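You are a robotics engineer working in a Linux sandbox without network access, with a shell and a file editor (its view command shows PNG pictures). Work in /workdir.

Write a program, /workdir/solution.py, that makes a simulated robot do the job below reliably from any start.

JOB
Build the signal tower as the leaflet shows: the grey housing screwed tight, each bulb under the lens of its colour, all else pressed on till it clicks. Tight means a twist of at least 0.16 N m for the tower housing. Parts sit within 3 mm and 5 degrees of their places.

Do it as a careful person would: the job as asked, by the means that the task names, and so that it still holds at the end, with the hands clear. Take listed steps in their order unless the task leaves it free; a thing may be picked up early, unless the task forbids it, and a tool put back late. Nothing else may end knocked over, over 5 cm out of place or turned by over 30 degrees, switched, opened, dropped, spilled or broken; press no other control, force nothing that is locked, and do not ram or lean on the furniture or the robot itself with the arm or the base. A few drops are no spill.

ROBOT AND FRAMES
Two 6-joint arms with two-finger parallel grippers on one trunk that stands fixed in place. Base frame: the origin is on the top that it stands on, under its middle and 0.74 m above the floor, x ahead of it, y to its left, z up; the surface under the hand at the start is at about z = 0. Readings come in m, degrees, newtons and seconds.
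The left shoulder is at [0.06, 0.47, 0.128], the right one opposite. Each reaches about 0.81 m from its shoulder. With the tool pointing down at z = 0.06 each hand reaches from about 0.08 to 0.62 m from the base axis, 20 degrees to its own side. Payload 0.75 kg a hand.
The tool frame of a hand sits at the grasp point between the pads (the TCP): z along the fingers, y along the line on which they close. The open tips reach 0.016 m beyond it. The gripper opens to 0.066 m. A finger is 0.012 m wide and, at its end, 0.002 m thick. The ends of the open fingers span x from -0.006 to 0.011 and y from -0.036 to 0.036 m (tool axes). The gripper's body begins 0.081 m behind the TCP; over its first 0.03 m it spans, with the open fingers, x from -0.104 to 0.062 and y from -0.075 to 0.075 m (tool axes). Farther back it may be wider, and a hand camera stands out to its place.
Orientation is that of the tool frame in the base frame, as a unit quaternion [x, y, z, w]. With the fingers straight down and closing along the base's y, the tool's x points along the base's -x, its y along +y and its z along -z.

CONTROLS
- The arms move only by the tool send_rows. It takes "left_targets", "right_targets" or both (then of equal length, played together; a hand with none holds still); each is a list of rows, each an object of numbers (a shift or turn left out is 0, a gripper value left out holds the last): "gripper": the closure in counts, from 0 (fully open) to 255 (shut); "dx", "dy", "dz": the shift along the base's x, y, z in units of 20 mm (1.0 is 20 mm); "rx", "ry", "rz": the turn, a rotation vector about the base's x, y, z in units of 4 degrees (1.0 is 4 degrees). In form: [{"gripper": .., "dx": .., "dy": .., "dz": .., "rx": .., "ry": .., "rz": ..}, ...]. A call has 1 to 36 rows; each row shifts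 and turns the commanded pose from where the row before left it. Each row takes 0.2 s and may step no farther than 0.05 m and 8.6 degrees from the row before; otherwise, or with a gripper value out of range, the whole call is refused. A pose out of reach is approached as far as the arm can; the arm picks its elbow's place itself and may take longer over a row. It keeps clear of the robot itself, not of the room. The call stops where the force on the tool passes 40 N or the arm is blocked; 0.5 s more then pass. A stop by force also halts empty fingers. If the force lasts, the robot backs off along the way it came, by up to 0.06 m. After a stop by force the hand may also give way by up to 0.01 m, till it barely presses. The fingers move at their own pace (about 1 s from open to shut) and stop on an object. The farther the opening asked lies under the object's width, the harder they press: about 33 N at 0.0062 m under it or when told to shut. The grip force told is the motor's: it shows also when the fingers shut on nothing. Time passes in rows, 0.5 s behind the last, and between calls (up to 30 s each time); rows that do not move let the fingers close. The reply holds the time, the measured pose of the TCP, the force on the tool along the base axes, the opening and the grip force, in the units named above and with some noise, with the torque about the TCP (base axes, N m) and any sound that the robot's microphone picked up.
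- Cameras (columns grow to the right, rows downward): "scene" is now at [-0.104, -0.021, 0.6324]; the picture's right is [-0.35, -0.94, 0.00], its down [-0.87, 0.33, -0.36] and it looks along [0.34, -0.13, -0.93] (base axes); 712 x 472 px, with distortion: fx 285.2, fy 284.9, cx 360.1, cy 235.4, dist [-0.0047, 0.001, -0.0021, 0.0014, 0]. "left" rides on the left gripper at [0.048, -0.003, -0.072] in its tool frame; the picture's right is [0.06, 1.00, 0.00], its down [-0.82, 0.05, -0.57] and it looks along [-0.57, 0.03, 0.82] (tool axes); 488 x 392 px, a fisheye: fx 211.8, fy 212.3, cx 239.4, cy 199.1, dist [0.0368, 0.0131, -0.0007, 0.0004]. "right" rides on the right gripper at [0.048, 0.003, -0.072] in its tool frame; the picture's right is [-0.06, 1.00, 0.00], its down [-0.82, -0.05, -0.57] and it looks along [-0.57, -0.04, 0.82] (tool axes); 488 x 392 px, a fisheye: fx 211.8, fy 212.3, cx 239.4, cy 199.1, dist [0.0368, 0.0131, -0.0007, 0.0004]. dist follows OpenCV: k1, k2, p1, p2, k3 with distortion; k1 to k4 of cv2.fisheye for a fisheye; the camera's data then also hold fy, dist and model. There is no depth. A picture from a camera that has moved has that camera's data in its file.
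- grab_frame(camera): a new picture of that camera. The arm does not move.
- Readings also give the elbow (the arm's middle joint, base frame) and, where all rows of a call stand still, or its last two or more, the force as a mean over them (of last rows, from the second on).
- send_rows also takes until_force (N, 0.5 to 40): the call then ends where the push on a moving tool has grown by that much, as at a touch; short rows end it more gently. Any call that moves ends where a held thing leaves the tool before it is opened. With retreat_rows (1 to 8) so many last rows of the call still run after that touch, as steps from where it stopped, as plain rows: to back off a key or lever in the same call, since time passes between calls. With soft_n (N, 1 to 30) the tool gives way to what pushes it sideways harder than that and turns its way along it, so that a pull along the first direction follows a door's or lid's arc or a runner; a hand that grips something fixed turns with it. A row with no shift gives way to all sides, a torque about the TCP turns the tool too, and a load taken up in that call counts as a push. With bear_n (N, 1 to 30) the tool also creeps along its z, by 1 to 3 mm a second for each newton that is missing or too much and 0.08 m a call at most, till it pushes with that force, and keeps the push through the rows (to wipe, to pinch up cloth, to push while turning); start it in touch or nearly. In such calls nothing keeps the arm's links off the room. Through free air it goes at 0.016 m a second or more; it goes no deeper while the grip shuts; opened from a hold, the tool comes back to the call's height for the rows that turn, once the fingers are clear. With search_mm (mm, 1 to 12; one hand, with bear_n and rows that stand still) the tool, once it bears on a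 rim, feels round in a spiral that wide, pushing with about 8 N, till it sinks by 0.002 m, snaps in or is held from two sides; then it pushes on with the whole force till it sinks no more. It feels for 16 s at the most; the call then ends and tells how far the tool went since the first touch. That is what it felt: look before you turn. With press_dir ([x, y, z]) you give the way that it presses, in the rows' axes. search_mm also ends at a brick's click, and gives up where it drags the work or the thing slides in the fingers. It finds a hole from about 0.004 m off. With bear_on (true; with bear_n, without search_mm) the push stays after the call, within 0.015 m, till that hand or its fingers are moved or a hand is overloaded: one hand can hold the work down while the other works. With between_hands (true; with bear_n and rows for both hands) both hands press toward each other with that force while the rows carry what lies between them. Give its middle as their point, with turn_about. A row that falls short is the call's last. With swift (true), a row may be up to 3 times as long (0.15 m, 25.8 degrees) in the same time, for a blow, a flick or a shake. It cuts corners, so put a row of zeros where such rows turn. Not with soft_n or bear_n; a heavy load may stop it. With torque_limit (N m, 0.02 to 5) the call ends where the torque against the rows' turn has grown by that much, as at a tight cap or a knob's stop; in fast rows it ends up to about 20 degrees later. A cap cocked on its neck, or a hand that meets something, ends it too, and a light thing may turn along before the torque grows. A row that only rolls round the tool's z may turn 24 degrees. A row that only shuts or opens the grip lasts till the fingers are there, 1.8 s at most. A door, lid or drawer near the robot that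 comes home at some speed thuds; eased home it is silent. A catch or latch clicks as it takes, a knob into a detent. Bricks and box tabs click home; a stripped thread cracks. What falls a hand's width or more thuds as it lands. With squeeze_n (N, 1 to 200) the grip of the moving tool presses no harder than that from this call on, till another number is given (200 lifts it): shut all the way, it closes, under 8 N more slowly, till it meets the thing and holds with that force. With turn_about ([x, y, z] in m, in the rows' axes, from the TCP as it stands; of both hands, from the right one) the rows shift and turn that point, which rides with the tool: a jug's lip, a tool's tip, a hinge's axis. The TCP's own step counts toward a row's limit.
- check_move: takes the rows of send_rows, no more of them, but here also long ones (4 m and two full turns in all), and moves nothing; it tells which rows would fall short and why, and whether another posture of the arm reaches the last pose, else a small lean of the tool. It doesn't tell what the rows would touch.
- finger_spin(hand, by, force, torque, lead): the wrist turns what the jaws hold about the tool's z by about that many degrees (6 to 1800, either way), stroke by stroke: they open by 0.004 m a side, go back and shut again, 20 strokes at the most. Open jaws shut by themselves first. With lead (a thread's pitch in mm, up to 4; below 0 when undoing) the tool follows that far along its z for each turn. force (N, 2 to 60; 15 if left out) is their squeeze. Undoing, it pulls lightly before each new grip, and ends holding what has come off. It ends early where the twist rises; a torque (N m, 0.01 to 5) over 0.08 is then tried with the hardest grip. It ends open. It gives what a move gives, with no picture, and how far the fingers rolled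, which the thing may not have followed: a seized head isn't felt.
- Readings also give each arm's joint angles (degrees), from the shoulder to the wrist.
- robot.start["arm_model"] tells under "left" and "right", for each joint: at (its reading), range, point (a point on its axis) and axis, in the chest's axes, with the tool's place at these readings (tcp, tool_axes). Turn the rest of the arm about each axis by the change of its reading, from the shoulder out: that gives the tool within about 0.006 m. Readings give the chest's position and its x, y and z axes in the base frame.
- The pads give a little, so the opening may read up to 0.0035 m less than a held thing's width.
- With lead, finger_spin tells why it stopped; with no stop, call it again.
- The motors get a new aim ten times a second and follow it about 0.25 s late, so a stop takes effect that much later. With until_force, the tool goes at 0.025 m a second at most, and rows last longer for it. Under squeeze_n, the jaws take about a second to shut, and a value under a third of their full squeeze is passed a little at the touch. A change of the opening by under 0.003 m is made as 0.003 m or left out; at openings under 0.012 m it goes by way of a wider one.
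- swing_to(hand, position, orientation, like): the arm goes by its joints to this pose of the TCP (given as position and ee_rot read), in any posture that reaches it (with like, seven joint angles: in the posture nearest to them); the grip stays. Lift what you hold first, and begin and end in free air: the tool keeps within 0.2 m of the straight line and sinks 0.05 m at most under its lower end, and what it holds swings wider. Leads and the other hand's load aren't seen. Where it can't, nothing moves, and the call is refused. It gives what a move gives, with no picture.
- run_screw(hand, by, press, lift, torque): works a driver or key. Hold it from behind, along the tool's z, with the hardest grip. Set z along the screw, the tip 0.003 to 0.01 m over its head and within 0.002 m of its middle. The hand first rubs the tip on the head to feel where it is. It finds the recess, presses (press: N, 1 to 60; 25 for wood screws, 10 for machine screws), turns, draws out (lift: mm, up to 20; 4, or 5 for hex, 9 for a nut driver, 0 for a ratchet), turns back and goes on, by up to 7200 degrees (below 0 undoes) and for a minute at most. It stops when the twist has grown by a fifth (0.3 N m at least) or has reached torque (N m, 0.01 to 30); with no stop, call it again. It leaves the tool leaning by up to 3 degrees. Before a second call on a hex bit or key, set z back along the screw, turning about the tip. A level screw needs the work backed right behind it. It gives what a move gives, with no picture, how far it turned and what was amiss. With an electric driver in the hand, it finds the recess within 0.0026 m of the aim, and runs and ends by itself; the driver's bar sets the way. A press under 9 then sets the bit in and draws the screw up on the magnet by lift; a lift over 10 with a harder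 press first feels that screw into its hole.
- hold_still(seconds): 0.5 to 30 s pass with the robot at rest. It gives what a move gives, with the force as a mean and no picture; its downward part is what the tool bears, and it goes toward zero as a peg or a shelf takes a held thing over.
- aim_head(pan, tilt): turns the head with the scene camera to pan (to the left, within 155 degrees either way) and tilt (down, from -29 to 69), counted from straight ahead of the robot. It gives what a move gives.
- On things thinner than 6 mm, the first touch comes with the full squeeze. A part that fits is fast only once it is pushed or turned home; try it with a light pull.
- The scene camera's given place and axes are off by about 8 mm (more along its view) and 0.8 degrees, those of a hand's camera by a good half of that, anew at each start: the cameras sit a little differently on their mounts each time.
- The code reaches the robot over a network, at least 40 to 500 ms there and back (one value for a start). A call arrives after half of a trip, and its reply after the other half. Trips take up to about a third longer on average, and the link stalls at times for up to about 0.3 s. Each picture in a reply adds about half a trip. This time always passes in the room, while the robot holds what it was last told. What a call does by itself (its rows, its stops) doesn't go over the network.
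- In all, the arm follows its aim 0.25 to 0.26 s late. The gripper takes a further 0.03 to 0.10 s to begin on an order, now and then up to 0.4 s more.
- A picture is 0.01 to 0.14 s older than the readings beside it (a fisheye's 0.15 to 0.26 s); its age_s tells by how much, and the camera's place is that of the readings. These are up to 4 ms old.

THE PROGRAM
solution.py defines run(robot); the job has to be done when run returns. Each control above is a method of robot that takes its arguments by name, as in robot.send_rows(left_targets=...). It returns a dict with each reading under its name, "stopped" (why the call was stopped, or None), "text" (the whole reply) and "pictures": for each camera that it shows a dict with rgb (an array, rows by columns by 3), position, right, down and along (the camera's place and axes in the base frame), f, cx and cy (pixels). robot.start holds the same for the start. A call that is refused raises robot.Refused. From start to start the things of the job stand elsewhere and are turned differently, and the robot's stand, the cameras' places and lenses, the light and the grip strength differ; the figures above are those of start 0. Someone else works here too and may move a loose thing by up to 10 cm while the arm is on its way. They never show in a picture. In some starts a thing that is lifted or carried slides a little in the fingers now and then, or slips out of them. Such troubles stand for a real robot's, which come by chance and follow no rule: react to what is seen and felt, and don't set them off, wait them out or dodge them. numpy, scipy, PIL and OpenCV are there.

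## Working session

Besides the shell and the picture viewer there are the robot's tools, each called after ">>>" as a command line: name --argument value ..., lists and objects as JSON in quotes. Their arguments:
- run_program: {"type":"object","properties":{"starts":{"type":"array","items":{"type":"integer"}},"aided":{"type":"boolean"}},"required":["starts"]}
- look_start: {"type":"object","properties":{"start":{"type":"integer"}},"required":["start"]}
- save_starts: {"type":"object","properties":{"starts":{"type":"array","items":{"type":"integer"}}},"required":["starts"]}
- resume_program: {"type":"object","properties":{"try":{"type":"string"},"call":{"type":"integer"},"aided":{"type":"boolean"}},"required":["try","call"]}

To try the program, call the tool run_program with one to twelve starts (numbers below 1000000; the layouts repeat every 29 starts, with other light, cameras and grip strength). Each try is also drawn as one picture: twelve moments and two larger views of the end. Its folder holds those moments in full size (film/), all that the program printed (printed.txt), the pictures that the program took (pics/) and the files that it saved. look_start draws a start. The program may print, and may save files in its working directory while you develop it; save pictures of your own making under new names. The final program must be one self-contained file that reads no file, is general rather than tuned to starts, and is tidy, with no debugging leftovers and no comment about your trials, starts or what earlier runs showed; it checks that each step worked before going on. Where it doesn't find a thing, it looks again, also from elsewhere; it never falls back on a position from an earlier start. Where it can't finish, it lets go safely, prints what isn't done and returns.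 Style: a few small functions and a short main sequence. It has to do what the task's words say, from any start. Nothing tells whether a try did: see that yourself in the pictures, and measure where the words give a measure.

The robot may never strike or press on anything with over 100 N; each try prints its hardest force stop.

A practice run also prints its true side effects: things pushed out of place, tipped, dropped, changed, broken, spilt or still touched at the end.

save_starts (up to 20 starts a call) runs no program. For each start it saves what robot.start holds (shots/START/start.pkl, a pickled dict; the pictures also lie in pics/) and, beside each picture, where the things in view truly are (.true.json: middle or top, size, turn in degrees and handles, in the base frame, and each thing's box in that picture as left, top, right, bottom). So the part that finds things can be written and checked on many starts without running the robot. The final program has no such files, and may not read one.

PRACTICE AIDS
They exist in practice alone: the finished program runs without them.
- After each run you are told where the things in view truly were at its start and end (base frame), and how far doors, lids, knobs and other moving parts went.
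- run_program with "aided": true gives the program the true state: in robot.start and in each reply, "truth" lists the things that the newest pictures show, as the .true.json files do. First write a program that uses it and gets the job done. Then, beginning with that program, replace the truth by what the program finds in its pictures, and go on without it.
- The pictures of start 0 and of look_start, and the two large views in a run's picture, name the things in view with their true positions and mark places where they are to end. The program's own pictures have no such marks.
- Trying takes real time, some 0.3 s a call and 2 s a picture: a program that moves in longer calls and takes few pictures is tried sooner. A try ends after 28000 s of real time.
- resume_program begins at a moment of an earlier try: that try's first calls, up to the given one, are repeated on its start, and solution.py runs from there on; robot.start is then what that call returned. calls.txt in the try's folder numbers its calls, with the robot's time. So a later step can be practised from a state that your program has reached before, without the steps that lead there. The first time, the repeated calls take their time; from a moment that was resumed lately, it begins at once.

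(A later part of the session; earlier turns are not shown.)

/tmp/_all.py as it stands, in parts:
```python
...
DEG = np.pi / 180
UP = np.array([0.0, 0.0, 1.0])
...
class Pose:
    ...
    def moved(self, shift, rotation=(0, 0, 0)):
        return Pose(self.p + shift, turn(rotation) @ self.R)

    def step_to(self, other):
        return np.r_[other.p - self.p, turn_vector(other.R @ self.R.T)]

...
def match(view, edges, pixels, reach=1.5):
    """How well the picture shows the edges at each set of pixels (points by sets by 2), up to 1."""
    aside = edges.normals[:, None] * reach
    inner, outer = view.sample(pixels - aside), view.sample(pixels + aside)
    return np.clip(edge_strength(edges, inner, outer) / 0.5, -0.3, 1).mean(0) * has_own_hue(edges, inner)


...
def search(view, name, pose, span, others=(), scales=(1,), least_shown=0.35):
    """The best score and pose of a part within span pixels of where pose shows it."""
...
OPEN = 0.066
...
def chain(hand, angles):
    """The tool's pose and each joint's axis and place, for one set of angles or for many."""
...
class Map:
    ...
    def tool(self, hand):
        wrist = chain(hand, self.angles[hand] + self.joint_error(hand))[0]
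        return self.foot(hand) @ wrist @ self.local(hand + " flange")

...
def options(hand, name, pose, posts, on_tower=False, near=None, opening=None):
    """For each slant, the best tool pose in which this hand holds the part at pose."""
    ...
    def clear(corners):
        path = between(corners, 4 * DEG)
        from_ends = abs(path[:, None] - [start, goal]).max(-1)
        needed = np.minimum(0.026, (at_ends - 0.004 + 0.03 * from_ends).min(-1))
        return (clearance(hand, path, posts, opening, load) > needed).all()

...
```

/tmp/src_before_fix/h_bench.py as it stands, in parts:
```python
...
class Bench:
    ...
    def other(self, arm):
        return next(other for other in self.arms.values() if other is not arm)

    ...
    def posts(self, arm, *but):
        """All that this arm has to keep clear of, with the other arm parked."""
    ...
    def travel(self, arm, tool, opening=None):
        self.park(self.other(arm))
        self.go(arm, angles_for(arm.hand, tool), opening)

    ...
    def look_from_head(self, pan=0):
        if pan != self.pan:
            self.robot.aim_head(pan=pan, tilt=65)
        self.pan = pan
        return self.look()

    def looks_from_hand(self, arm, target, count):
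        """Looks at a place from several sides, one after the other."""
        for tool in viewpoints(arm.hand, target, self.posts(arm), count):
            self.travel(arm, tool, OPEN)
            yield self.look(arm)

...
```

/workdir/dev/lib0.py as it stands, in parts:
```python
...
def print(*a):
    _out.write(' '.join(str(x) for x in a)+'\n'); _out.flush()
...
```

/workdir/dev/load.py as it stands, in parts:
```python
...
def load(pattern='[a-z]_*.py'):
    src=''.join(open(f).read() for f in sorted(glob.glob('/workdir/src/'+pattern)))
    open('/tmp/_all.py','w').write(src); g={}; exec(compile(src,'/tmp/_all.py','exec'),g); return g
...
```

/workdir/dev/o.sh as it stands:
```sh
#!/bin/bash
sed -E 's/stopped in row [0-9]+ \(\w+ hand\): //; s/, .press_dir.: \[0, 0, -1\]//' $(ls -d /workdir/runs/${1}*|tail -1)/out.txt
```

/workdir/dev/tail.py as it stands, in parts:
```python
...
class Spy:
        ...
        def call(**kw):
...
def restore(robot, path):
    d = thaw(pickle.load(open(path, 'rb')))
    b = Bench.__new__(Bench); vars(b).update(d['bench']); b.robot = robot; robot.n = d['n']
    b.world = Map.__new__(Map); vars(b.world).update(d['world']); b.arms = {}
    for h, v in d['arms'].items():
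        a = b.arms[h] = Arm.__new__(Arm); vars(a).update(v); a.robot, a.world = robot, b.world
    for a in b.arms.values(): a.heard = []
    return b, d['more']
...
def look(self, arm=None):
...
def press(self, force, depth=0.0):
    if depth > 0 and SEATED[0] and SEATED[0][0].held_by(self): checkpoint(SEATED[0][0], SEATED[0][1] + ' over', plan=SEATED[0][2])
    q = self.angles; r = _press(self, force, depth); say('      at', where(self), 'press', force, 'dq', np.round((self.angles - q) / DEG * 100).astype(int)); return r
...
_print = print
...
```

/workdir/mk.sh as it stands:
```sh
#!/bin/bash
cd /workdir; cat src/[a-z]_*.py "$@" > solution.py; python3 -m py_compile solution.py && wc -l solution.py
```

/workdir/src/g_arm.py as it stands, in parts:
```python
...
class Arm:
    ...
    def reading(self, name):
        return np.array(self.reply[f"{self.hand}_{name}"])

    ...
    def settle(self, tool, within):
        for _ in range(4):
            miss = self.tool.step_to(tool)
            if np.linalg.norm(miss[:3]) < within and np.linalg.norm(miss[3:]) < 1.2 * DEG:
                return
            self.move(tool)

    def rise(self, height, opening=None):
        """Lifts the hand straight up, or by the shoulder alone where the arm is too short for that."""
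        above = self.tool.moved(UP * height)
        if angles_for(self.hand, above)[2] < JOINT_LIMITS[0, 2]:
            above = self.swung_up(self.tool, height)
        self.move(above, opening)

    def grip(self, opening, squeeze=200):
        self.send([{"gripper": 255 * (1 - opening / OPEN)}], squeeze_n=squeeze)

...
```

```bash
cd /workdir && python3 - <<'E'
import pickle,numpy as np,glob,sys
sys.path.insert(0,'dev'); from load import *
g=load('[a-f]_*.py'); globals().update(g)
np.set_printoptions(precision=1,suppress=True,linewidth=200)
R=[]
for r in sorted(glob.glob('runs/0[34][90]_*/moves.pkl')):
    M=pickle.load(open(r,'rb'))
    for a,b in zip(M,M[1:]):
        if a['who']=='press':
            c,t=chain(a['hand'],a['cmd'])[0],chain(a['hand'],a['q'])[0]; s=t.step_to(c)
            R.append((np.linalg.norm(s[:3])*1e3,np.linalg.norm(s[3:])/DEG,r[5:18],a['n'],np.linalg.norm(a['F']),bool(a['stopped']),b['who'],bool(b['stopped']),np.linalg.norm(chain(b['hand'],b['q'])[0].p-t.p)*1e3,b['F'][2]))
R.sort(reverse=True)
for x in R[:30]: print('%.1f mm %.1f deg %s #%d |F| %.1f stop %s next %s stop %s moved %.1f Fz %.1f'%x)
print('by force')
for x in sorted([x for x in R if not x[5]],key=lambda x:-x[4])[:12]: print('%.1f mm %.1f deg %s #%d |F| %.1f stop %s next %s stop %s moved %.1f Fz %.1f'%x)
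E
cat dev/x9.py | head -40
```

```text
83.6 mm 10.6 deg 040_start2081 #239 |F| 4.7 stop True next press stop False moved 0.1 Fz 8.1
68.7 mm 8.7 deg 040_start2081 #238 |F| 37.3 stop False next press stop True moved 0.4 Fz 1.3
68.1 mm 8.8 deg 039_start2049 #251 |F| 3.3 stop True next press stop False moved 0.2 Fz 11.9
56.6 mm 7.2 deg 040_start2081 #229 |F| 32.3 stop False next press stop False moved 0.4 Fz 7.4
54.9 mm 7.1 deg 040_start2081 #237 |F| 39.7 stop False next press stop False moved 0.8 Fz 31.4
54.3 mm 7.0 deg 039_start2049 #250 |F| 32.4 stop False next press stop True moved 0.3 Fz 2.3
54.1 mm 6.9 deg 039_start2036 #161 |F| 2.6 stop True next press stop False moved 0.2 Fz 7.5
53.0 mm 6.6 deg 040_start2077 #137 |F| 33.8 stop False next press stop False moved 0.2 Fz 7.2
51.4 mm 6.6 deg 039_start2049 #242 |F| 30.0 stop False next press stop False moved 0.4 Fz 5.9
50.8 mm 8.2 deg 039_start2040 #348 |F| 4.1 stop True next follow stop False moved 49.9 Fz 4.3
48.7 mm 6.0 deg 040_start2087 #200 |F| 32.2 stop False next press stop False moved 0.5 Fz 4.9
48.5 mm 6.9 deg 040_start2087 #145 |F| 35.8 stop False next press stop False moved 0.6 Fz 1.8
47.5 mm 5.9 deg 040_start2079 #199 |F| 32.9 stop False next press stop False moved 0.4 Fz 10.9
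46.6 mm 7.5 deg 040_start2067 #316 |F| 3.3 stop False next press stop False moved 2.2 Fz -4.9
45.8 mm 6.6 deg 040_start2083 #151 |F| 20.5 stop False next press stop False moved 0.1 Fz 5.9
45.3 mm 6.5 deg 040_start2085 #150 |F| 30.6 stop False next press stop False moved 0.2 Fz 11.4
45.0 mm 7.1 deg 040_start2067 #315 |F| 2.3 stop False next press stop False moved 9.8 Fz 3.3
43.1 mm 5.6 deg 040_start2081 #228 |F| 28.3 stop False next press stop False moved 1.1 Fz 29.7
41.9 mm 7.3 deg 039_start2037 #349 |F| 5.2 stop True next follow stop False moved 46.8 Fz -3.0
41.7 mm 5.2 deg 039_start2036 #160 |F| 26.7 stop False next press stop True moved 1.5 Fz -2.6
40.9 mm 5.2 deg 039_start2049 #249 |F| 25.2 stop False next press stop False moved 0.1 Fz 29.6
40.6 mm 4.9 deg 040_start2077 #136 |F| 24.7 stop False next press stop False moved 1.3 Fz 29.5
40.3 mm 5.3 deg 040_start2081 #236 |F| 28.8 stop False next press stop False moved 0.1 Fz 33.1
39.8 mm 6.4 deg 039_start2040 #347 |F| 29.8 stop False next press stop True moved 1.2 Fz 3.5
39.6 mm 5.2 deg 039_start2049 #241 |F| 28.0 stop False next press stop False moved 1.4 Fz 28.4
39.6 mm 5.8 deg 039_start2047 #212 |F| 29.4 stop False next press stop False moved 0.5 Fz 5.6
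39.4 mm 7.3 deg 040_start2084 #340 |F| 2.1 stop True next follow stop False moved 46.9 Fz -1.5
39.0 mm 5.6 deg 039_start2040 #278 |F| 10.5 stop True next press stop False moved 0.0 Fz 18.0
38.8 mm 4.9 deg 040_start2067 #123 |F| 30.7 stop False next press stop False moved 0.3 Fz 8.7
38.7 mm 5.3 deg 039_start2043 #291 |F| 31.5 stop False next press stop False moved 0.2 Fz 2.9
by force
54.9 mm 7.1 deg 040_start2081 #237 |F| 39.7 stop False next press stop False moved 0.8 Fz 31.4
37.7 mm 6.2 deg 040_start2067 #307 |F| 39.7 stop False next press stop False moved 18.9 Fz -6.8
32.5 mm 6.0 deg 040_start2084 #339 |F| 39.0 stop False next press stop True moved 0.8 Fz 2.1
26.8 mm 4.0 deg 040_start2068 #269 |F| 38.7 stop False next press stop False moved 0.1 Fz 5.6
20.6 mm 3.7 deg 040_start2085 #333 |F| 38.6 stop False next press stop True moved 1.1 Fz -2.4
18.4 mm 3.5 deg 039_start2043 #304 |F| 37.7 stop False next press stop True moved 1.5 Fz 1.7
28.4 mm 4.5 deg 040_start2087 #389 |F| 37.5 stop False next press stop True moved 0.2 Fz 1.8
68.7 mm 8.7 deg 040_start2081 #238 |F| 37.3 stop False next press stop True moved 0.4 Fz 1.3
18.9 mm 3.3 deg 040_start2081 #343 |F| 36.8 stop False next press stop True moved 1.4 Fz 2.3
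29.4 mm 5.3 deg 039_start2049 #347 |F| 36.8 stop False next press stop True moved 1.1 Fz -0.3
19.8 mm 3.0 deg 040_start2077 #300 |F| 36.2 stop False next press stop False moved 0.2 Fz 6.9
29.6 mm 5.4 deg 039_start2041 #379 |F| 36.2 stop False next press stop True moved 0.7 Fz -2.8
def force_stage(b, name, over):
    posts = {h: b.posts(a, name) for h, a in b.arms.items()}
    takes = {h: grasps(h, name, b.world.pose(name), posts[h], b.arms[h].angles, {}) for h in posts}
    plans = []
    for spot_ in free_spots(posts['left'])[:8]:
        for stage in ([turned_over(name, standing(spot_))] if over else [lying(name, spot_, a) for a in np.arange(0, 360, 30) * DEG]):
            plans.append(best_pair(takes, {h: options(h, name, stage, posts[h]) for h in posts}, stage))
    plan = min(plans, key=lambda p: p.cost); FOCUS[0] = name
    say('PLAN forced', name, plan.hand, plan.slant, '%.1f' % plan.cost, plan.stage.p * 1e3, plan.stage.axis)
    carry_out(b, name, plan)
def run(robot):
    b, more = restore(Spy(robot), '/workdir/runs/027_start43/ck_yellow_bulb.pkl')
    SEATS['buzzer'], SEATS['cover'] = 0.142, 0.168
    try:
        b.park(*b.arms.values()); b.notice_moves()
        for name, steps in (('yellow lens', (0, 1)), ('buzzer', (0,)), ('cover', (0, 1))):
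            try:
                for over in steps: force_stage(b, name, over)
            except Trouble as e:
                print('forced stage:', e)
                for arm in b.arms.values():
                    with suppress(Trouble): back_off(b, arm)
            if name in b.world.holder and not b.world.holder[name]:
                b.lost_at[name].append(b.world.pose(name).moved([0.03, 0.02, 0.1])); b.world.forget(name)
            add_part(b, name)
    except Trouble as e: print('Stopped', e)
    except Exception: say(traceback.format_exc()); raise
    clear_hands(b)
```

```bash
cd /workdir && cat > dev/x10.py <<'E'
def run(robot):
    _print('START', robot.start['text'][:900])
    r = robot.send_rows(left_targets=[{'dz': 0.0}, {'dz': 0.0}])
    _print('NEXT', r['stopped'], r['text'][:900])
    r = robot.send_rows(left_targets=[{'dz': 0.25}, {'dz': 0.25}])
    _print('NEXT', r['stopped'], r['text'][:900])
E
./mk.sh dev/tail.py dev/x10.py
```

```text
2015 solution.py
```

>>> resume_program --try "040_start2067" --call 307

```text
start 2067: the program ran to its end; ended at 606 s after 2 calls; force stops 0; side effects: tower buzzer is still touched; picture: runs/041_start2067/film.png
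truly, at the start (base frame, m): tower housing middle [0.145, -0.189, 0.023], turned 109.0 degrees; green bulb middle [0.089, 0.022, 0.008], turned -150.0 degrees; green lens middle [0.188, -0.108, 0.023], turned 11.0 degrees; yellow bulb middle [0.034, -0.109, 0.008], turned -146.0 degrees; yellow lens middle [0.047, 0.331, 0.023], turned 167.0 degrees; red bulb middle [0.156, -0.035, 0.008], turned -138.0 degrees; red lens middle [0.267, -0.175, 0.023], turned 173.0 degrees; tower buzzer middle [0.332, 0.23, 0.016], turned -92.0 degrees; tower cover middle [0.158, 0.033, 0.009], turned -35.0 degrees; signal tower leaflet middle [0.431, -0.061, 0.133], turned -91.0 degrees; bulb block middle [0.09, 0.165, 0.008], turned -90.0 degrees
truly, at the end (base frame, m): tower housing middle [0.07, -0.05, 0.045], turned 18.0 degrees; green lens middle [0.07, -0.049, 0.088], turned -64.0 degrees; yellow lens middle [0.07, -0.048, 0.129], turned -73.0 degrees; red bulb middle [0.07, -0.048, 0.161], turned 15.0 degrees; red lens middle [0.07, -0.048, 0.169], turned -127.0 degrees; tower buzzer middle [0.07, -0.048, 0.202], turned -107.0 degrees; tower cover middle [0.158, 0.033, 0.009], turned -35.0 degrees; bulb block middle [0.09, 0.165, 0.008], turned -90.0 degrees; signal tower leaflet middle [0.431, -0.061, 0.133], turned -91.0 degrees
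0.603, -0.214, 0.121]
left_wrist_force: [1.7, -14.9, 36.8]
left_torque: [-0.24, -0.26, 0.11]
left_gripper_width: 0.0484
left_gripper_force: 32.7
left_joint angles: [82.4, 12.2, 0.0, 82.9, 15.7, 60.6, -25.4]
left_elbow: [0.0761, 0.3489, 0.4091]
right_position: [0.2919, -0.4691, 0.253]
right_ee_rot: [0.01, 1.0, -0.003, 0.022]
right_wrist_force: [1.4, -0.3, 0.8]
right_torque: [-0.01, 0.03, 0.01]
right_gripper_width: 0.0658
right_gripper_force: 0.1
right_joint angles: [0.6, -25.6, 0.0, 110.2, -0.4, 92.8, 1.6]
right_elbow: [-0.0159, -0.4711, 0.4242]
left joints allow a turn about the tool's z of: [150.0, -200.0]
chest position: [0.0, 0.0001, 0.128]
chest axes: [[1.0, 0.0, 0.0001], [0.0, 1.0, 0.0], [-0.0001, 0.0, 1.0]]
head pan, tilt: [0.1, 65.0]
heard: snap
NEXT None time_s: 604.3
left_position: [0.0786, -0.0346, 0.2066]
left_ee_rot: [0.759, 0.603, -0.216, 0.12]
left_wrist_force: [-0.1, -4.4, 3.5]
left_mean force: [0.43, -4.21, 3.93]
left_torque: [0.39, 0.02, -0.1]
left_gripper_width: 0.0484
left_gripper_force: 32.4
left_joint angles: [82.4, 12.2, 0.0, 83.0, 15.9, 60.6, -25.5]
left_elbow: [0.076, 0.3501, 0.4091]
right_position: [0.2918, -0.4691, 0.2529]
right_ee_rot: [0.01, 1.0, -0.003, 0.022]
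right_wrist_force: [2.3, 0.8, 2.5]
right_mean force: [1.79, 0.03, 2.03]
right_torque: [-0.04, 0.14, 0.02]
right_gripper_width: 0.0658
right_gripper_force: 0.1
right_joint angles: [0.6, -25.6, 0.0, 110.2, -0.4, 92.8, 1.6]
right_elbow: [-0.0159, -0.4711, 0.4242]
left joints allow a turn about the tool's z of: [150.0, -200.0]
chest position: [0.0, 0.0001, 0.128]
chest axes: [[1.0, 0.0, 0.0], [0.0, 1.0, 0.0], [0.0, 0.0, 1.0]]
head pan, tilt: [0.1, 65.0]
NEXT None time_s: 605.6
left_position: [0.0786, -0.0336, 0.2102]
left_ee_rot: [0.76, 0.603, -0.213, 0.116]
left_wrist_force: [-0.9, 7.5, -7.4]
left_torque: [-0.27, 0.03, 0.06]
left_gripper_width: 0.0486
left_gripper_force: 33.1
left_joint angles: [82.5, 12.1, 0.0, 82.1, 15.7, 62.0, -25.3]
left_elbow: [0.076, 0.3501, 0.4091]
right_position: [0.2918, -0.4691, 0.2528]
right_ee_rot: [0.01, 1.0, -0.003, 0.022]
right_wrist_force: [1.6, -0.8, 1.2]
right_torque: [-0.02, 0.12, 0.04]
right_gripper_width: 0.0658
right_gripper_force: 0.1
right_joint angles: [0.6, -25.6, 0.0, 110.3, -0.4, 92.8, 1.6]
right_elbow: [-0.0159, -0.4711, 0.4242]
left joints allow a turn about the tool's z of: [150.0, -200.0]
chest position: [0.0, 0.0001, 0.128]
chest axes: [[1.0, 0.0, 0.0], [0.0, 1.0, 0.0], [0.0, 0.0, 1.0]]
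head pan, tilt: [0.1, 65.0]
heard: pop
```

```bash
cd /workdir && cat > dev/x10.py <<'E'
def brief(r): _print(r['stopped'], '|', *[l for l in r['text'].splitlines() if not l.startswith(('right', 'chest', 'head', 'left_el', 'left_gr', 'left joints'))])
def run(robot):
    brief(robot.start)
    brief(robot.send_rows(left_targets=[{'dz': -0.25}, {'dz': -0.25}], until_force=1))
    brief(robot.send_rows(left_targets=[{'dz': 0.0}, {'dz': 0.0}]))
    brief(robot.send_rows(left_targets=[{'gripper': 0}]))
    brief(robot.send_rows(left_targets=[{'dz': 1.5}, {'dz': 1.5}, {'dz': 0}]))
    brief(robot.send_rows(left_targets=[{'dz': 2.0}] * 12))
    brief(robot.send_rows(left_targets=[{'dz': -1.0}] * 2))
    brief(robot.send_rows(left_targets=[{'dz': -1.0}] * 2))
    r = robot.send_rows(left_targets=[{'dy': 1.0}] * 2); brief(r)
    try: brief(robot.swing_to(hand='left', position=r['left_position'], orientation=r['left_ee_rot'], like=r['left_joint angles']))
    except robot.Refused as e: _print('REFUSED', e)
E
./mk.sh dev/tail.py dev/x10.py
```

```text
2022 solution.py
```

>>> resume_program --try "040_start2067" --call 306

```text
start 2067: the program ran to its end; ended at 614 s after 9 calls; force stops 0; side effects: none; picture: runs/042_start2067/film.png
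truly, at the start (base frame, m): tower housing middle [0.145, -0.189, 0.023], turned 109.0 degrees; green bulb middle [0.089, 0.022, 0.008], turned -150.0 degrees; green lens middle [0.188, -0.108, 0.023], turned 11.0 degrees; yellow bulb middle [0.034, -0.109, 0.008], turned -146.0 degrees; yellow lens middle [0.047, 0.331, 0.023], turned 167.0 degrees; red bulb middle [0.156, -0.035, 0.008], turned -138.0 degrees; red lens middle [0.267, -0.175, 0.023], turned 173.0 degrees; tower buzzer middle [0.332, 0.23, 0.016], turned -92.0 degrees; tower cover middle [0.158, 0.033, 0.009], turned -35.0 degrees; signal tower leaflet middle [0.431, -0.061, 0.133], turned -91.0 degrees; bulb block middle [0.09, 0.165, 0.008], turned -90.0 degrees
truly, at the end (base frame, m): tower housing middle [0.07, -0.05, 0.045], turned 18.0 degrees; green lens middle [0.07, -0.05, 0.085], turned -64.0 degrees; yellow lens middle [0.07, -0.05, 0.125], turned -73.0 degrees; red bulb middle [0.07, -0.05, 0.157], turned 15.0 degrees; red lens middle [0.07, -0.05, 0.165], turned -126.0 degrees; tower buzzer middle [0.07, -0.05, 0.198], turned -107.0 degrees; tower cover middle [0.158, 0.033, 0.009], turned -35.0 degrees; bulb block middle [0.09, 0.165, 0.008], turned -90.0 degrees; signal tower leaflet middle [0.431, -0.061, 0.133], turned -91.0 degrees
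 the tool got | time_s: 602.5 left_position: [0.079, -0.0352, 0.2068] left_ee_rot: [0.759, 0.603, -0.216, 0.121] left_wrist_force: [-0.2, -1.4, 3.3] left_torque: [0.21, -0.07, 0.02] left_joint angles: [82.4, 12.2, 0.0, 82.9, 15.9, 60.6, -25.5] heard: snap stopped in row 2 (left hand): the force on the tool changed by as much as was asked; the commanded pose now lies on the row's line, as far along as the tool got
None | time_s: 603.8 left_position: [0.079, -0.0351, 0.2068] left_ee_rot: [0.759, 0.603, -0.216, 0.121] left_wrist_force: [0.3, -2.2, 3.0] left_mean force: [0.39, -2.77, 2.43] left_torque: [0.2, -0.07, -0.06] left_joint angles: [82.4, 12.2, 0.0, 82.9, 15.9, 60.5, -25.5]
None | time_s: 605.3 left_position: [0.0787, -0.0351, 0.2066] left_ee_rot: [0.759, 0.603, -0.217, 0.12] left_wrist_force: [-0.5, -4.2, 1.7] left_mean force: [0.17, -3.26, 2.15] left_torque: [0.23, -0.07, -0.02] left_joint angles: [82.4, 12.2, 0.0, 83.0, 16.0, 60.5, -25.6]
None | time_s: 606.8 left_position: [0.0781, -0.0346, 0.2638] left_ee_rot: [0.76, 0.601, -0.218, 0.12] left_wrist_force: [-2.0, 9.3, -7.3] left_torque: [-0.27, 0.04, 0.06] left_joint angles: [82.4, 12.1, 0.0, 72.1, 15.0, 71.1, -22.8]
None | time_s: 608.9 left_position: [0.0796, -0.0351, 0.3892] left_ee_rot: [0.759, 0.6, -0.219, 0.125] left_wrist_force: [-3.0, 11.3, -8.9] left_torque: [-0.24, -0.05, 0.06] left_joint angles: [82.3, 28.6, 0.0, 19.5, 14.5, 105.6, -13.8] left hand out of reach, approached as far as the arm can: row 4 (row 4: the arm is stretched; short by 0.041 m and 0.0 degrees)
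None | time_s: 610.3 left_position: [0.0807, -0.0421, 0.3348] left_ee_rot: [0.759, 0.606, -0.212, 0.11] left_wrist_force: [2.5, -17.0, 11.7] left_torque: [0.24, 0.06, -0.06] left_joint angles: [82.2, 19.6, 0.0, 46.5, 14.1, 89.9, -17.6]
None | time_s: 611.6 left_position: [0.0819, -0.0415, 0.2946] left_ee_rot: [0.759, 0.607, -0.209, 0.11] left_wrist_force: [2.4, -15.4, 7.8] left_torque: [0.27, 0.01, -0.04] left_joint angles: [82.2, 16.1, 0.0, 59.9, 14.0, 80.5, -20.0]
None | time_s: 613.0 left_position: [0.0804, -0.0009, 0.299] left_ee_rot: [0.76, 0.604, -0.21, 0.112] left_wrist_force: [2.2, -12.7, 6.5] left_torque: [0.26, -0.05, -0.04] left_joint angles: [81.5, 7.0, 0.0, 71.9, 14.5, 77.6, -21.7]
None | time_s: 614.1 left_position: [0.0805, -0.0003, 0.2936] left_ee_rot: [0.761, 0.606, -0.207, 0.107] left_wrist_force: [-1.6, 9.1, -6.1] left_torque: [-0.25, -0.02, 0.07] left_joint angles: [81.6, 7.2, 0.0, 72.5, 14.4, 77.6, -21.7]
```

```bash
cd /workdir && python3 - <<'E'
import glob,re
for f in sorted(glob.glob('runs/0[34][90]_start2*/out.txt')):
    L=open(f).read().splitlines(); seq=[]; name=None; out=[]
    def flush():
        if any('pop' in s for s in seq): print(f[14:18],name,' '.join(seq))
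    for i,l in enumerate(L):
        if l.startswith('PLAN'):
            flush(); seq=[]; m=re.match(r'PLAN (.*) at .*\] (\w+) (-?\d+)',l); name=f'{m[1]} {m[2][0]}{m[3]}:'
        m=re.match(r'  #(\d+) t\d+ \w \d+r (\w+)<(\w+).*F \[(.*?)\]',l)
        if m and (m[2]=='press' or 'heard' in l):
            F=[float(x) for x in m[4].split()]; h=re.search('heard: (.*)',l); lv=re.search(r'press (\d+)',L[i+1]) if m[2]=='press' else None
            z=re.search(r'at \[\s*(\S+)\s+(\S+)\s+(\S+?)\s*\]',L[i+1])
            if lv and lv[1]=='0': seq.append('|')
            if h or (lv and lv[1]!='5'): seq.append((lv[1] if lv else m[2])+(f'({F[0]:.0f},{F[1]:.0f},{F[2]:.0f} z{z[3] if z else ""})'+h[1].replace('snap','S').replace(', ','').replace('pop','pop') if h else '')+('!' if 'stopped' in l else ''))
    flush()
E
```

```text
2030 cover r-30: | 0 8 14(-1,3,14 z-0.7)Spop grip(-0,0,0 z)S | 0 8 14 20 26!
2036 buzzer l0: | 0 8 14 20 26(0,1,29 z0.4)Spoppop 5(-2,6,4 z0.3)SS
2036 cover l0: | 0 8 14 20(2,1,28 z-0.)Spop 5(-1,4,8 z-0.2)S | 0 8 14 20 26 32!
2037 buzzer l15: | 0 8 14 20 26(2,-6,28 z0.)Spop 5(-1,2,6 z0.3)S
2037 cover r30: | 0 8 14 20(0,2,24 z-0.3)S 5(-2,-4,9 z-0.1)pop grip(1,2,4 z)S | 0 8 14 20 26(0,-3,4 z231.9)pop! follow(-2,2,-3 z)S
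2040 cover r30: | 0 8 14(1,3,21 z-0.2)S | 0 8 14 20 26(2,-6,29 z231.7)pop 32! follow(3,-5,4 z)S
2041 red lens l15: | 0 8 14 20(-0,4,18 z0.5)Spop 5(-0,2,9 z0.5)S
2041 buzzer l-15: | 0 8 14 20(0,2,25 z0.2)Spop 5(-3,7,6 z0.2)S
2042 red bulb l-52: | 0 8 14(1,-9,19 z0.1)S 5(4,0,6 z-0.)pop grip(1,-0,6 z)S
2043 cover r-45: | 0 8 14 20(4,14,28 z-0.2)S | 0 8 14 20 26 32(0,-0,2 z230.4)pop! follow(1,1,-1 z)S
2044 red lens l0: | 0 8 14 20(-0,-4,29 z0.3)Spop 5(-2,5,8 z0.3)S
2044 buzzer l15: | 0 8 14(1,-1,22 z0.6)Spop 8 14 20 26 32!
2044 cover r30: | 0 8 14(1,2,18 z1.1)S | 0 8 14 20 26 32(0,1,3 z230.9)pop! follow(0,-1,2 z)S
2047 buzzer l0: | 0 8 14 20(2,-7,29 z-0.2)Spop 5(-2,6,5 z-0.1)S
2049 red bulb r-52: | 0 8 14 20 26(4,9,28 z0.9)Spop 8 14 20 26 32! grip(-2,-3,7 z)S
2049 cover l-45: | 0 8 14 20(3,-3,26 z-0.1)S | 0 8 14 20 26 32(-1,2,-0 z231.5)poppop! follow(2,-4,2 z)S
2064 red bulb l-52: | 0 8 14 20(5,-9,22 z1.1)Spop 5(1,2,4 z0.9)S
2064 cover l-30: | 0 8 14 20(3,-7,25 z-0.1)S | 0 8 14 20 26 32(0,0,1 z231.7)pop! follow(2,-2,0 z)S
2067 buzzer l-30: | 0 8 14 20 26(2,-15,36 z0.)S 5(0,6,-7 z16.8)pop 8 14
2068 buzzer r0: | 0 8 14 20 26(2,9,38 z0.2)Spoppop 5(-2,-6,6 z0.2)SS
2077 red lens l-15: | 0(-3,4,5 z2.5)pop 8(1,-2,13 z2.1)S
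2077 buzzer l0: | 0 8 14 20 26(-1,-1,36 z0.)SSpoppop 5(-4,9,7 z0.1)SS
2079 red lens r-15: | 0 8 14 20(1,6,20 z0.5)Spop 5(0,1,7 z0.6)S
2080 red bulb l-52: | 0 8(0,-2,8 z1.6)pop 14(1,-6,14 z1.4)S
2081 red bulb r-52: | 0 8 14 20 26(2,13,30 z0.6)Spop follow(-0,2,-1 z)S 8 14 20 26 32 38(-1,-4,1 z-0.5)pop! grip(0,-1,8 z)S
2083 buzzer l0: | 0(-5,10,1 z1.3)pop 8 14 20(3,-4,32 z-0.4)Spop 5(-1,1,13 z-0.2)S
2084 cover l-30: | 0 8 14(2,-2,21 z-0.)S | 0 8 14 20 26(3,-8,34 z230.8)poppop 32(2,-8,38 z230.7)S 38!
2085 red bulb l-52: | 0 8 14 20 26(4,-9,26 z1.3)Spop grip(-1,-1,3 z)S
2086 red lens l0: | 0 8 14 20(1,2,24 z0.5)Spop 5(-0,7,7 z0.4)S
2086 buzzer l15: | 0 8 14(0,-1,22 z0.4)Spop 8 14 20 26 32!
2087 cover r-45: | 0 8 14(1,5,19 z-0.7)S | 0 8 14 20 26(5,-9,36 z230.3)poppop 32(0,0,2 z230.5)Spop! follow(-0,1,-1 z)SS
```

```bash
cd /workdir && python3 - <<'E'
import glob,re
for f in sorted(glob.glob('runs/0[34][90]_start2*/out.txt')):
    t=0; row=[]; other=[]
    for l in open(f):
        if l.startswith('== checkpoint') and 'over' not in l: row.append(t)
        h=re.search('heard: (.*)',l)
        if h:
            t+=h[1].count('snap')-h[1].count('pop')
            if l.startswith('  # '): other.append(l.strip())
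    print(f[14:18],row[2:],t,other)
E
dev/o.sh 039_start2044 | awk '/buzzer over/{c=1} /PLAN cover/{c=0} c' | grep -vE "^ +miss" | cut -c1-170
```

```text
2030 [1, 2, 3, 4, 5, 6] 8 []
2035 [] 0 []
2036 [1, 2, 3, 4, 5, 6] 8 []
2037 [1, 2, 3, 4, 5, 6] 8 []
2040 [1, 2, 3, 4, 5, 6] 8 []
2041 [1, 2, 3, 4, 5, 6] 8 []
2042 [1, 2, 3, 4, 5, 6] 8 []
2043 [1, 2, 3, 4, 5, 6] 8 []
2044 [1, 2, 3, 4, 5, 6] 7 []
2047 [1, 2, 3, 4, 5, 6] 8 []
2049 [1, 2, 3, 4, 5, 6] 7 []
2056 [] 0 []
2064 [1, 2, 3, 4, 5, 6] 8 []
2067 [1, 2, 3, 4, 5, 6] 6 []
2068 [1, 2, 3, 4, 5, 6] 8 []
2077 [1, 2, 3, 4, 5, 5] 8 []
2079 [1, 2, 3, 4, 5, 6] 8 []
2080 [1, 2, 3, 4, 4, 5] 7 []
2081 [1, 2, 3, 4, 5, 6] 8 []
2083 [1, 2, 3, 4, 5, 6] 7 []
2084 [1, 2, 3, 4, 5, 6] 7 []
2085 [1, 2, 3, 4, 5, 6] 8 []
2086 [1, 2, 3, 4, 5, 6] 7 []
2087 [1, 2, 3, 4, 5, 6] 8 []
== checkpoint buzzer over call 283 t 463 real 943
  #284 t464 l 4r press<line_up  F [-1.8  5.6  3.8] Tz 0.01 w 48.2 
      at [-0.2 -0.5  1.8] tilt [-0.3 -0.6] press 0 dq [  7 143  -7 -16   3  -2]
  #285 t466 l 2r press<snaps_in  F [ 1.6 -2.  15.8] Tz -0.05 w 48.2 
      at [-0.2 -0.4  1.5] tilt [-0.3 -0.6] press 8 dq [ 1 -1  8  0 -6  2]
  #286 t467 l 2r press<snaps_in  F [ 1.2 -0.9 21.5] Tz -0.03 w 48.2  heard: snap, pop
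      at [ 0.1 -0.2  0.6] tilt [-0.3 -0.7] press 14 dq [ 3  7  8  4 -3  5]
  #287 t468 l 2r press<snaps_in  F [-1.3  6.8  6.4] Tz 0.03 w 48.2 
      at [0.  0.2 0.4] tilt [-0.3 -0.8] press 5 dq [ 0  3  0  4  9 11]
  #288 t469 l 1r grip<carry_out  F [-0.3 -0.8  0.5] Tz 0.01 w 65.9 
  #289 t471 l 1r grip<carry_out  F [ 0.8 -1.5  1.2] Tz -0.02 w 48.2 
  #290 t472 l 2r press<snaps_in  F [ 1.8 -1.  17.2] Tz -0.06 w 48.2 
      at [0.3 0.4 0.3] tilt [-0.4 -0.8] press 8 dq [ 0  0  2  0 -2  0]
  #291 t473 l 2r press<snaps_in  F [-0.4  2.7 18.7] Tz 0.07 w 48.2 
      at [0.3 0.4 0.3] tilt [-0.4 -0.8] press 14 dq [0 0 0 0 0 0]
  #292 t474 l 2r press<snaps_in  F [-2.1  3.6 20.4] Tz 0.10 w 48.2 
      at [0.5 0.6 0.4] tilt [-0.3 -0.8] press 20 dq [ 10   2  -3 -10   8  21]
  #293 t476 l 2r press<snaps_in  F [ 1.3 -0.1 30.9] Tz 0.05 w 48.2 
      at [0.5 0.8 0.2] tilt [-0.3 -0.8] press 26 dq [ 1 -3  8  0 -4  2]
  #294 t477 l 2r press<snaps_in  F [ 0.9  0.1 -0.4] Tz 0.02 w 48.2 the force on the tool passed its limit at 40 N (the readings are from after the 
      at [ 0.1  0.7 -0.7] tilt [-0.2 -0.6] press 32 dq [  1  -4  25 -12 -23  42]
  #295 t478 l 2r press<snaps_in  F [-1.   2.2  6.7] Tz 0.06 w 48.2 
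      at [ 0.1  0.7 -0.7] tilt [-0.2 -0.6] press 5 dq [0 0 0 0 0 0]
  #296 t480 l 1r grip<carry_out  F [0.3 0.1 0.9] Tz 0.00 w 65.9 
  #297 t482 l 7r follow<move  F [ 1.2 -2.2  2.3] Tz -0.01 w 65.9 
  #298 LOOK left 0.1s buz:0.95[ 2.7 -0.3 -0.5]tilt 0.2/0.0 fin:0.99
== checkpoint cover call 298 t 482 real 1009
  #299 LOOK scene 0.2s rl:0.96 yl:1.00 gl:0.80 buz:0.99[ 2.8 -0.3 -0.3]tilt 0.3/0.0 hou:0.92 bas:0.98 cov:0.98
```

```bash
cd /workdir && python3 - <<'E'
import pickle,glob,re
for r in ('039_start2044','039_start2049','040_start2083','040_start2084','040_start2086','040_start2080'):
    print(r,[(re.search(r'#(\d+)',l)[1],l.split('heard:')[1].strip()) for l in open(f'runs/{r}/out.txt') if 'heard' in l][5:])
    last=None
    for f in sorted(glob.glob(f'runs/{r}/look_*.pkl'))[-22:]:
        t=pickle.load(open(f,'rb'))['truth']
        s=' '.join('%s %.0f/%.0f/%.0f'%(''.join(w[0] for w in n.split()),v['centre'][2]*1e3,v.get('tilt',-1),v['yaw']) for n,v in sorted(t.items()) if 'bulb' in n and 'block' not in n)
        if s and s!=last: print('   ',f[-7:-4],s)
        last=s
t=pickle.load(open(sorted(glob.glob('runs/040_start2080/look_*.pkl'))[-1],'rb'))['truth']; print(list(t.values())[1])
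E
```

```text
039_start2044 [('260', 'snap, pop'), ('261', 'snap'), ('286', 'snap, pop'), ('327', 'snap'), ('341', 'pop'), ('342', 'snap')]
    243 gb 77/0/3 rb 157/0/133 yb 117/0/146
039_start2049 [('253', 'snap'), ('279', 'snap'), ('306', 'snap'), ('335', 'snap'), ('348', 'pop, pop'), ('349', 'snap')]
    269 rb 157/0/-101
040_start2083 [('279', 'snap'), ('302', 'pop'), ('305', 'snap, pop'), ('306', 'snap'), ('328', 'snap')]
    269 rb 157/0/179 yb 117/0/-170
040_start2084 [('266', 'snap'), ('294', 'snap'), ('326', 'snap'), ('338', 'pop, pop'), ('339', 'snap')]
    252 gb 77/0/11 rb 157/0/16 yb 117/0/26
040_start2086 [('233', 'snap, pop'), ('234', 'snap'), ('259', 'snap, pop'), ('295', 'snap')]
    222 rb 157/0/-37
040_start2080 [('245', 'snap'), ('271', 'snap'), ('299', 'snap'), ('326', 'snap')]
    260 rb 159/0/75
    342 rb 159/0/76
{'name': 'green lens', 'centre': [0.17, 0.0, 0.085], 'size': [0.05, 0.05, 0.045], 'yaw': -63.0, 'tilt': 0, 'foot_top_z': [0.062, 0.107]}
```

```bash
cd /workdir && for r in 039_start2044 039_start2049 040_start2083 040_start2084 040_start2086; do f=$(ls runs/$r/look_*.pkl | tail -1); n=$(echo $f | sed 's/.*look_//;s/.pkl//'); echo $r $n $(sed -n "${n}p" runs/$r/calls.txt); done
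cat > dev/x11.py <<'E'
import glob
def find_ck(robot, runs):
    """The look pickle taken at the resumed call."""
    for r in runs:
        for line in open(f'/workdir/runs/{r}/calls.txt'):
            w = line.split()
            if w[0].isdigit() and abs(float(w[1]) - robot.start['time_s']) < 0.06 and os.path.exists(p := f'/workdir/runs/{r}/look_{int(w[0]):03d}.pkl'):
                d = pickle.load(open(p, 'rb')); d['more'] = {}; pickle.dump(d, open('ck_tmp.pkl', 'wb')); return restore(Spy(robot), 'ck_tmp.pkl')[0]
def heights(b): return {n: (round(t['centre'][2] * 1e3), t.get('tilt')) for n, t in b.robot.truth.items() if 'leaflet' not in n and 'block' not in n}
def run(robot):
    b = find_ck(robot, ['039_start2044', '039_start2049', '040_start2083', '040_start2084', '040_start2086']); b.look_from_head(); found = {}
    try:
        for arm in b.arms.values():
            for z in (0.08, 0.15):
                for _ in b.looks_from_hand(arm, b.seat('cover').p * [1, 1, 0] + UP * (z + 0.03), 3): found.update(heights(b))
        _print('seen', found)
        seat = b.seat('cover')
        option, arm = min([(o, a) for a in b.arms.values() for o in options(a.hand, 'cover', seat, b.posts(a, *b.tower), True).values()], key=lambda c: c[0].cost)
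        b.travel(arm, option.tool.moved(UP * 0.05), OPEN); b.look(arm)
        arm.settle(option.tool, 0.001); arm.grip(0); arm.heard.clear(); z0 = arm.tool.p[2]
        for k in range(14):
            if arm.press(-3 * (k + 1)): break
            _print('pull', 3 * (k + 1), arm.reading('wrist_force'), round((arm.tool.p[2] - z0) * 1e3, 1), arm.heard)
            if arm.tool.p[2] - z0 > 0.004: break
        arm.rise(0.05); b.look_from_head(); _print(heights(b), arm.heard)
    except Trouble as e: _print('Stopped', e)
E
./mk.sh dev/tail.py dev/x11.py
```

```text
039_start2044 344 344 558.1 s grab_frame
039_start2049 351 351 610.0 s grab_frame
040_start2083 344 344 589.4 s grab_frame
040_start2084 343 343 595.2 s grab_frame
040_start2086 312 312 634.8 s grab_frame
2035 solution.py
```

>>> resume_program --try "039_start2044" --call 344 --aided true

```text
start 2044: the program ran to its end; ended at 661 s after 38 calls; force stops 2, the hardest at 44 N; side effects: tower cover is still touched; picture: runs/043_start2044/film.png
truly, at the start (base frame, m): tower housing middle [0.355, 0.201, 0.023], turned 133.0 degrees; green bulb middle [0.157, 0.165, 0.008], turned -61.0 degrees; green lens middle [0.306, -0.144, 0.023], turned 50.0 degrees; yellow bulb middle [0.274, 0.255, 0.008], turned -54.0 degrees; yellow lens middle [0.297, 0.087, 0.023], turned -77.0 degrees; red bulb middle [0.364, 0.285, 0.008], turned -61.0 degrees; red lens middle [0.236, -0.005, 0.023], turned 117.0 degrees; tower buzzer middle [0.135, 0.275, 0.016], turned -150.0 degrees; tower cover middle [0.197, -0.287, 0.009], turned 147.0 degrees; signal tower leaflet middle [0.523, 0.01, 0.133], turned -87.0 degrees; bulb block middle [0.244, 0.281, 0.008], turned -101.0 degrees
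truly, at the end (base frame, m): tower housing middle [0.17, 0.1, 0.045], turned -149.0 degrees; green lens middle [0.17, 0.1, 0.085], turned 20.0 degrees; yellow bulb middle [0.17, 0.1, 0.117], turned 146.0 degrees; yellow lens middle [0.171, 0.101, 0.177], turned -108.0 degrees; red lens middle [0.171, 0.101, 0.217], turned 98.0 degrees; tower buzzer middle [0.17, 0.101, 0.25], turned -69.0 degrees; tower cover middle [0.17, 0.101, 0.27], turned 26.0 degrees; bulb block middle [0.243, 0.281, 0.008], turned -102.0 degrees; signal tower leaflet middle [0.523, 0.01, 0.133], turned -87.0 degrees
seen {'tower housing': (45, 0), 'green bulb': (77, 0), 'green lens': (85, 0), 'yellow bulb': (117, 0), 'yellow lens': (125, 0), 'red bulb': (157, 0), 'red lens': (165, 0), 'tower buzzer': (198, 0), 'tower cover': (217, 0)}
pull 3 [ 2.4 -7.9  2.5] 3.0 []
pull 6 [ 0.1 -0.4 -7.1] 4.3 []
{'tower housing': (45, 0), 'green lens': (85, 0), 'yellow bulb': (117, 0), 'yellow lens': (177, 0), 'red lens': (217, 0), 'tower buzzer': (250, 0), 'tower cover': (269, 0)} []
```

>>> resume_program --try "040_start2084" --call 343 --aided true

```text
start 2084: the program ran to its end; ended at 705 s after 40 calls; force stops 1, the hardest at 42 N; side effects: tower cover is still touched; picture: runs/044_start2084/film.png
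truly, at the start (base frame, m): tower housing middle [0.308, -0.066, 0.023], turned 74.0 degrees; green bulb middle [0.256, 0.298, 0.008], turned 94.0 degrees; green lens middle [0.285, 0.013, 0.023], turned -7.0 degrees; yellow bulb middle [0.319, 0.306, 0.008], turned -7.0 degrees; yellow lens middle [0.297, 0.502, 0.023], turned 70.0 degrees; red bulb middle [0.225, 0.199, 0.008], turned -135.0 degrees; red lens middle [0.304, 0.118, 0.023], turned 131.0 degrees; tower buzzer middle [0.327, 0.377, 0.016], turned -172.0 degrees; tower cover middle [0.124, -0.191, 0.009], turned 64.0 degrees; signal tower leaflet middle [0.507, 0.02, 0.133], turned -87.0 degrees; bulb block middle [0.19, 0.315, 0.008], turned -90.0 degrees
truly, at the end (base frame, m): tower housing middle [0.17, 0.1, 0.045], turned 59.0 degrees; green bulb middle [0.17, 0.1, 0.077], turned 11.0 degrees; green lens middle [0.172, 0.1, 0.14], turned -21.0 degrees; yellow lens middle [0.171, 0.1, 0.18], turned -17.0 degrees; red lens middle [0.171, 0.1, 0.22], turned 96.0 degrees; tower buzzer middle [0.171, 0.1, 0.253], turned 135.0 degrees; tower cover middle [0.171, 0.1, 0.272], turned 47.0 degrees; bulb block middle [0.19, 0.315, 0.008], turned -90.0 degrees; signal tower leaflet middle [0.507, 0.02, 0.133], turned -87.0 degrees
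seen {'tower housing': (45, 0), 'green bulb': (77, 0), 'green lens': (85, 0), 'yellow bulb': (117, 0), 'yellow lens': (125, 0), 'red bulb': (157, 0), 'red lens': (165, 0), 'tower buzzer': (198, 0), 'tower cover': (217, 0)}
pull 3 [ 0.1 -1.6 -6.2] 0.1 []
pull 6 [ 0.1  0.  -7.3] 2.4 []
pull 9 [-0.1 -3.6 -4.2] 7.1 []
{'tower housing': (45, 0), 'green bulb': (77, 0), 'green lens': (140, 1), 'yellow lens': (180, 1), 'red lens': (220, 1), 'tower buzzer': (253, 1), 'tower cover': (272, 1)} []
```

```bash
cd /workdir && python3 - <<'E'
s=open('dev/x11.py').read()
s=s[:s.index('def run')]
open('dev/x11h.py','w').write(s)
open('dev/x11.py','w').write(s+'''def run(robot):
    b = find_ck(robot, ['039_start2044', '039_start2049', '040_start2083', '040_start2084', '040_start2086']); b.look_from_head(); found = {}
    try:
        seat = b.seat('cover')
        option, arm = min([(o, a) for a in b.arms.values() for o in options(a.hand, 'cover', seat, b.posts(a, *b.tower), True).values()], key=lambda c: c[0].cost)
        b.travel(arm, option.tool.moved(UP * 0.05), OPEN); b.look(arm)
        arm.settle(option.tool, 0.001); arm.grip(0)
        for need in (0.3, 0.7, 1.2, 2, 3):
            arm.heard.clear(); arm.press(5); z0 = arm.tool.p[2]; row = []
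            for k in range(14):
                if arm.press(-k - 0.1): break
                row.append(round(float(arm.tool.p[2] - z0) * 1e3, 1))
                if row[-1] > need: break
            b.look(arm); row.append({n[:9]: v[0] for n, v in heights(b).items() if 'bulb' not in n}); row.append(list(arm.heard)); row.append('down')
            for f in (2, 5, 8, 14, 20, 26):
                arm.press(f); row.append(round(float(arm.tool.p[2] - z0) * 1e3, 1))
                if arm.heard: break
            _print(need, row, arm.heard)
            if arm.heard: break
        arm.press(5); arm.grip(OPEN); arm.rise(0.05); _print(arm.heard)
    except Trouble as e: _print('Stopped', e)
''')
E
./mk.sh dev/tail.py dev/x11.py
```

```text
2039 solution.py
```

>>> resume_program --try "039_start2044" --call 344 --aided true

```text
start 2044: the program ran to its end; ended at 628 s after 62 calls; force stops 0; side effects: none; picture: runs/045_start2044/film.png
truly, at the start (base frame, m): tower housing middle [0.355, 0.201, 0.023], turned 133.0 degrees; green bulb middle [0.157, 0.165, 0.008], turned -61.0 degrees; green lens middle [0.306, -0.144, 0.023], turned 50.0 degrees; yellow bulb middle [0.274, 0.255, 0.008], turned -54.0 degrees; yellow lens middle [0.297, 0.087, 0.023], turned -77.0 degrees; red bulb middle [0.364, 0.285, 0.008], turned -61.0 degrees; red lens middle [0.236, -0.005, 0.023], turned 117.0 degrees; tower buzzer middle [0.135, 0.275, 0.016], turned -150.0 degrees; tower cover middle [0.197, -0.287, 0.009], turned 147.0 degrees; signal tower leaflet middle [0.523, 0.01, 0.133], turned -87.0 degrees; bulb block middle [0.244, 0.281, 0.008], turned -101.0 degrees
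truly, at the end (base frame, m): tower housing middle [0.17, 0.1, 0.045], turned -149.0 degrees; green lens middle [0.17, 0.1, 0.085], turned 20.0 degrees; yellow lens middle [0.17, 0.1, 0.125], turned -108.0 degrees; red lens middle [0.17, 0.1, 0.165], turned 98.0 degrees; tower buzzer middle [0.17, 0.1, 0.198], turned -69.0 degrees; tower cover middle [0.17, 0.1, 0.217], turned 26.0 degrees; bulb block middle [0.243, 0.281, 0.008], turned -102.0 degrees; signal tower leaflet middle [0.523, 0.01, 0.133], turned -87.0 degrees
0.3 [0.1, 0.3, 2.4, {'tower hou': 45, 'green len': 85, 'yellow le': 127, 'red lens': 167, 'tower buz': 200, 'tower cov': 219}, [], 'down', 1.3, 1.1, 1.0, 0.8, -0.2, -0.4] []
0.7 [1.6, {'tower hou': 45, 'green len': 85, 'yellow le': 126, 'red lens': 166, 'tower buz': 200, 'tower cov': 219}, [], 'down', 1.9, 0.9, 0.8, 0.6, -0.1, -0.2] []
1.2 [0.1, 0.4, 2.4, {'tower hou': 45, 'green len': 85, 'yellow le': 127, 'red lens': 167, 'tower buz': 200, 'tower cov': 219}, [], 'down', 2.2, 1.2, 1.1, 0.8, 0.1, 0.0] []
2 [0.0, 2.2, {'tower hou': 45, 'green len': 85, 'yellow le': 127, 'red lens': 167, 'tower buz': 200, 'tower cov': 219}, [], 'down', 2.4, 0.9, 0.7, 0.6, 0.1, 0.1] []
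3 [1.5, 1.9, 2.7, 3.4, {'tower hou': 45, 'green len': 85, 'yellow le': 129, 'red lens': 169, 'tower buz': 202, 'tower cov': 221}, [], 'down', 3.5, 1.5, 0.6, 0.0, -0.3, -0.4] []
[]
```

>>> resume_program --try "040_start2084" --call 343 --aided true

```text
start 2084: the program ran to its end; ended at 619 s after 16 calls; force stops 0; side effects: none; picture: runs/046_start2084/film.png
truly, at the start (base frame, m): tower housing middle [0.308, -0.066, 0.023], turned 74.0 degrees; green bulb middle [0.256, 0.298, 0.008], turned 94.0 degrees; green lens middle [0.285, 0.013, 0.023], turned -7.0 degrees; yellow bulb middle [0.319, 0.306, 0.008], turned -7.0 degrees; yellow lens middle [0.297, 0.502, 0.023], turned 70.0 degrees; red bulb middle [0.225, 0.199, 0.008], turned -135.0 degrees; red lens middle [0.304, 0.118, 0.023], turned 131.0 degrees; tower buzzer middle [0.327, 0.377, 0.016], turned -172.0 degrees; tower cover middle [0.124, -0.191, 0.009], turned 64.0 degrees; signal tower leaflet middle [0.507, 0.02, 0.133], turned -87.0 degrees; bulb block middle [0.19, 0.315, 0.008], turned -90.0 degrees
truly, at the end (base frame, m): tower housing middle [0.17, 0.1, 0.045], turned 59.0 degrees; green lens middle [0.17, 0.1, 0.085], turned -22.0 degrees; yellow lens middle [0.17, 0.1, 0.125], turned -17.0 degrees; red lens middle [0.17, 0.1, 0.165], turned 96.0 degrees; tower buzzer middle [0.17, 0.1, 0.198], turned 135.0 degrees; tower cover middle [0.17, 0.1, 0.218], turned 47.0 degrees; bulb block middle [0.19, 0.315, 0.008], turned -90.0 degrees; signal tower leaflet middle [0.507, 0.02, 0.133], turned -87.0 degrees
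0.3 [0.1, 0.3, 0.6, {'tower hou': 45, 'green len': 85, 'yellow le': 125, 'red lens': 165, 'tower buz': 198, 'tower cov': 219}, [], 'down', 1.2] ['snap', 'snap', 'snap']
['snap', 'snap', 'snap']
```

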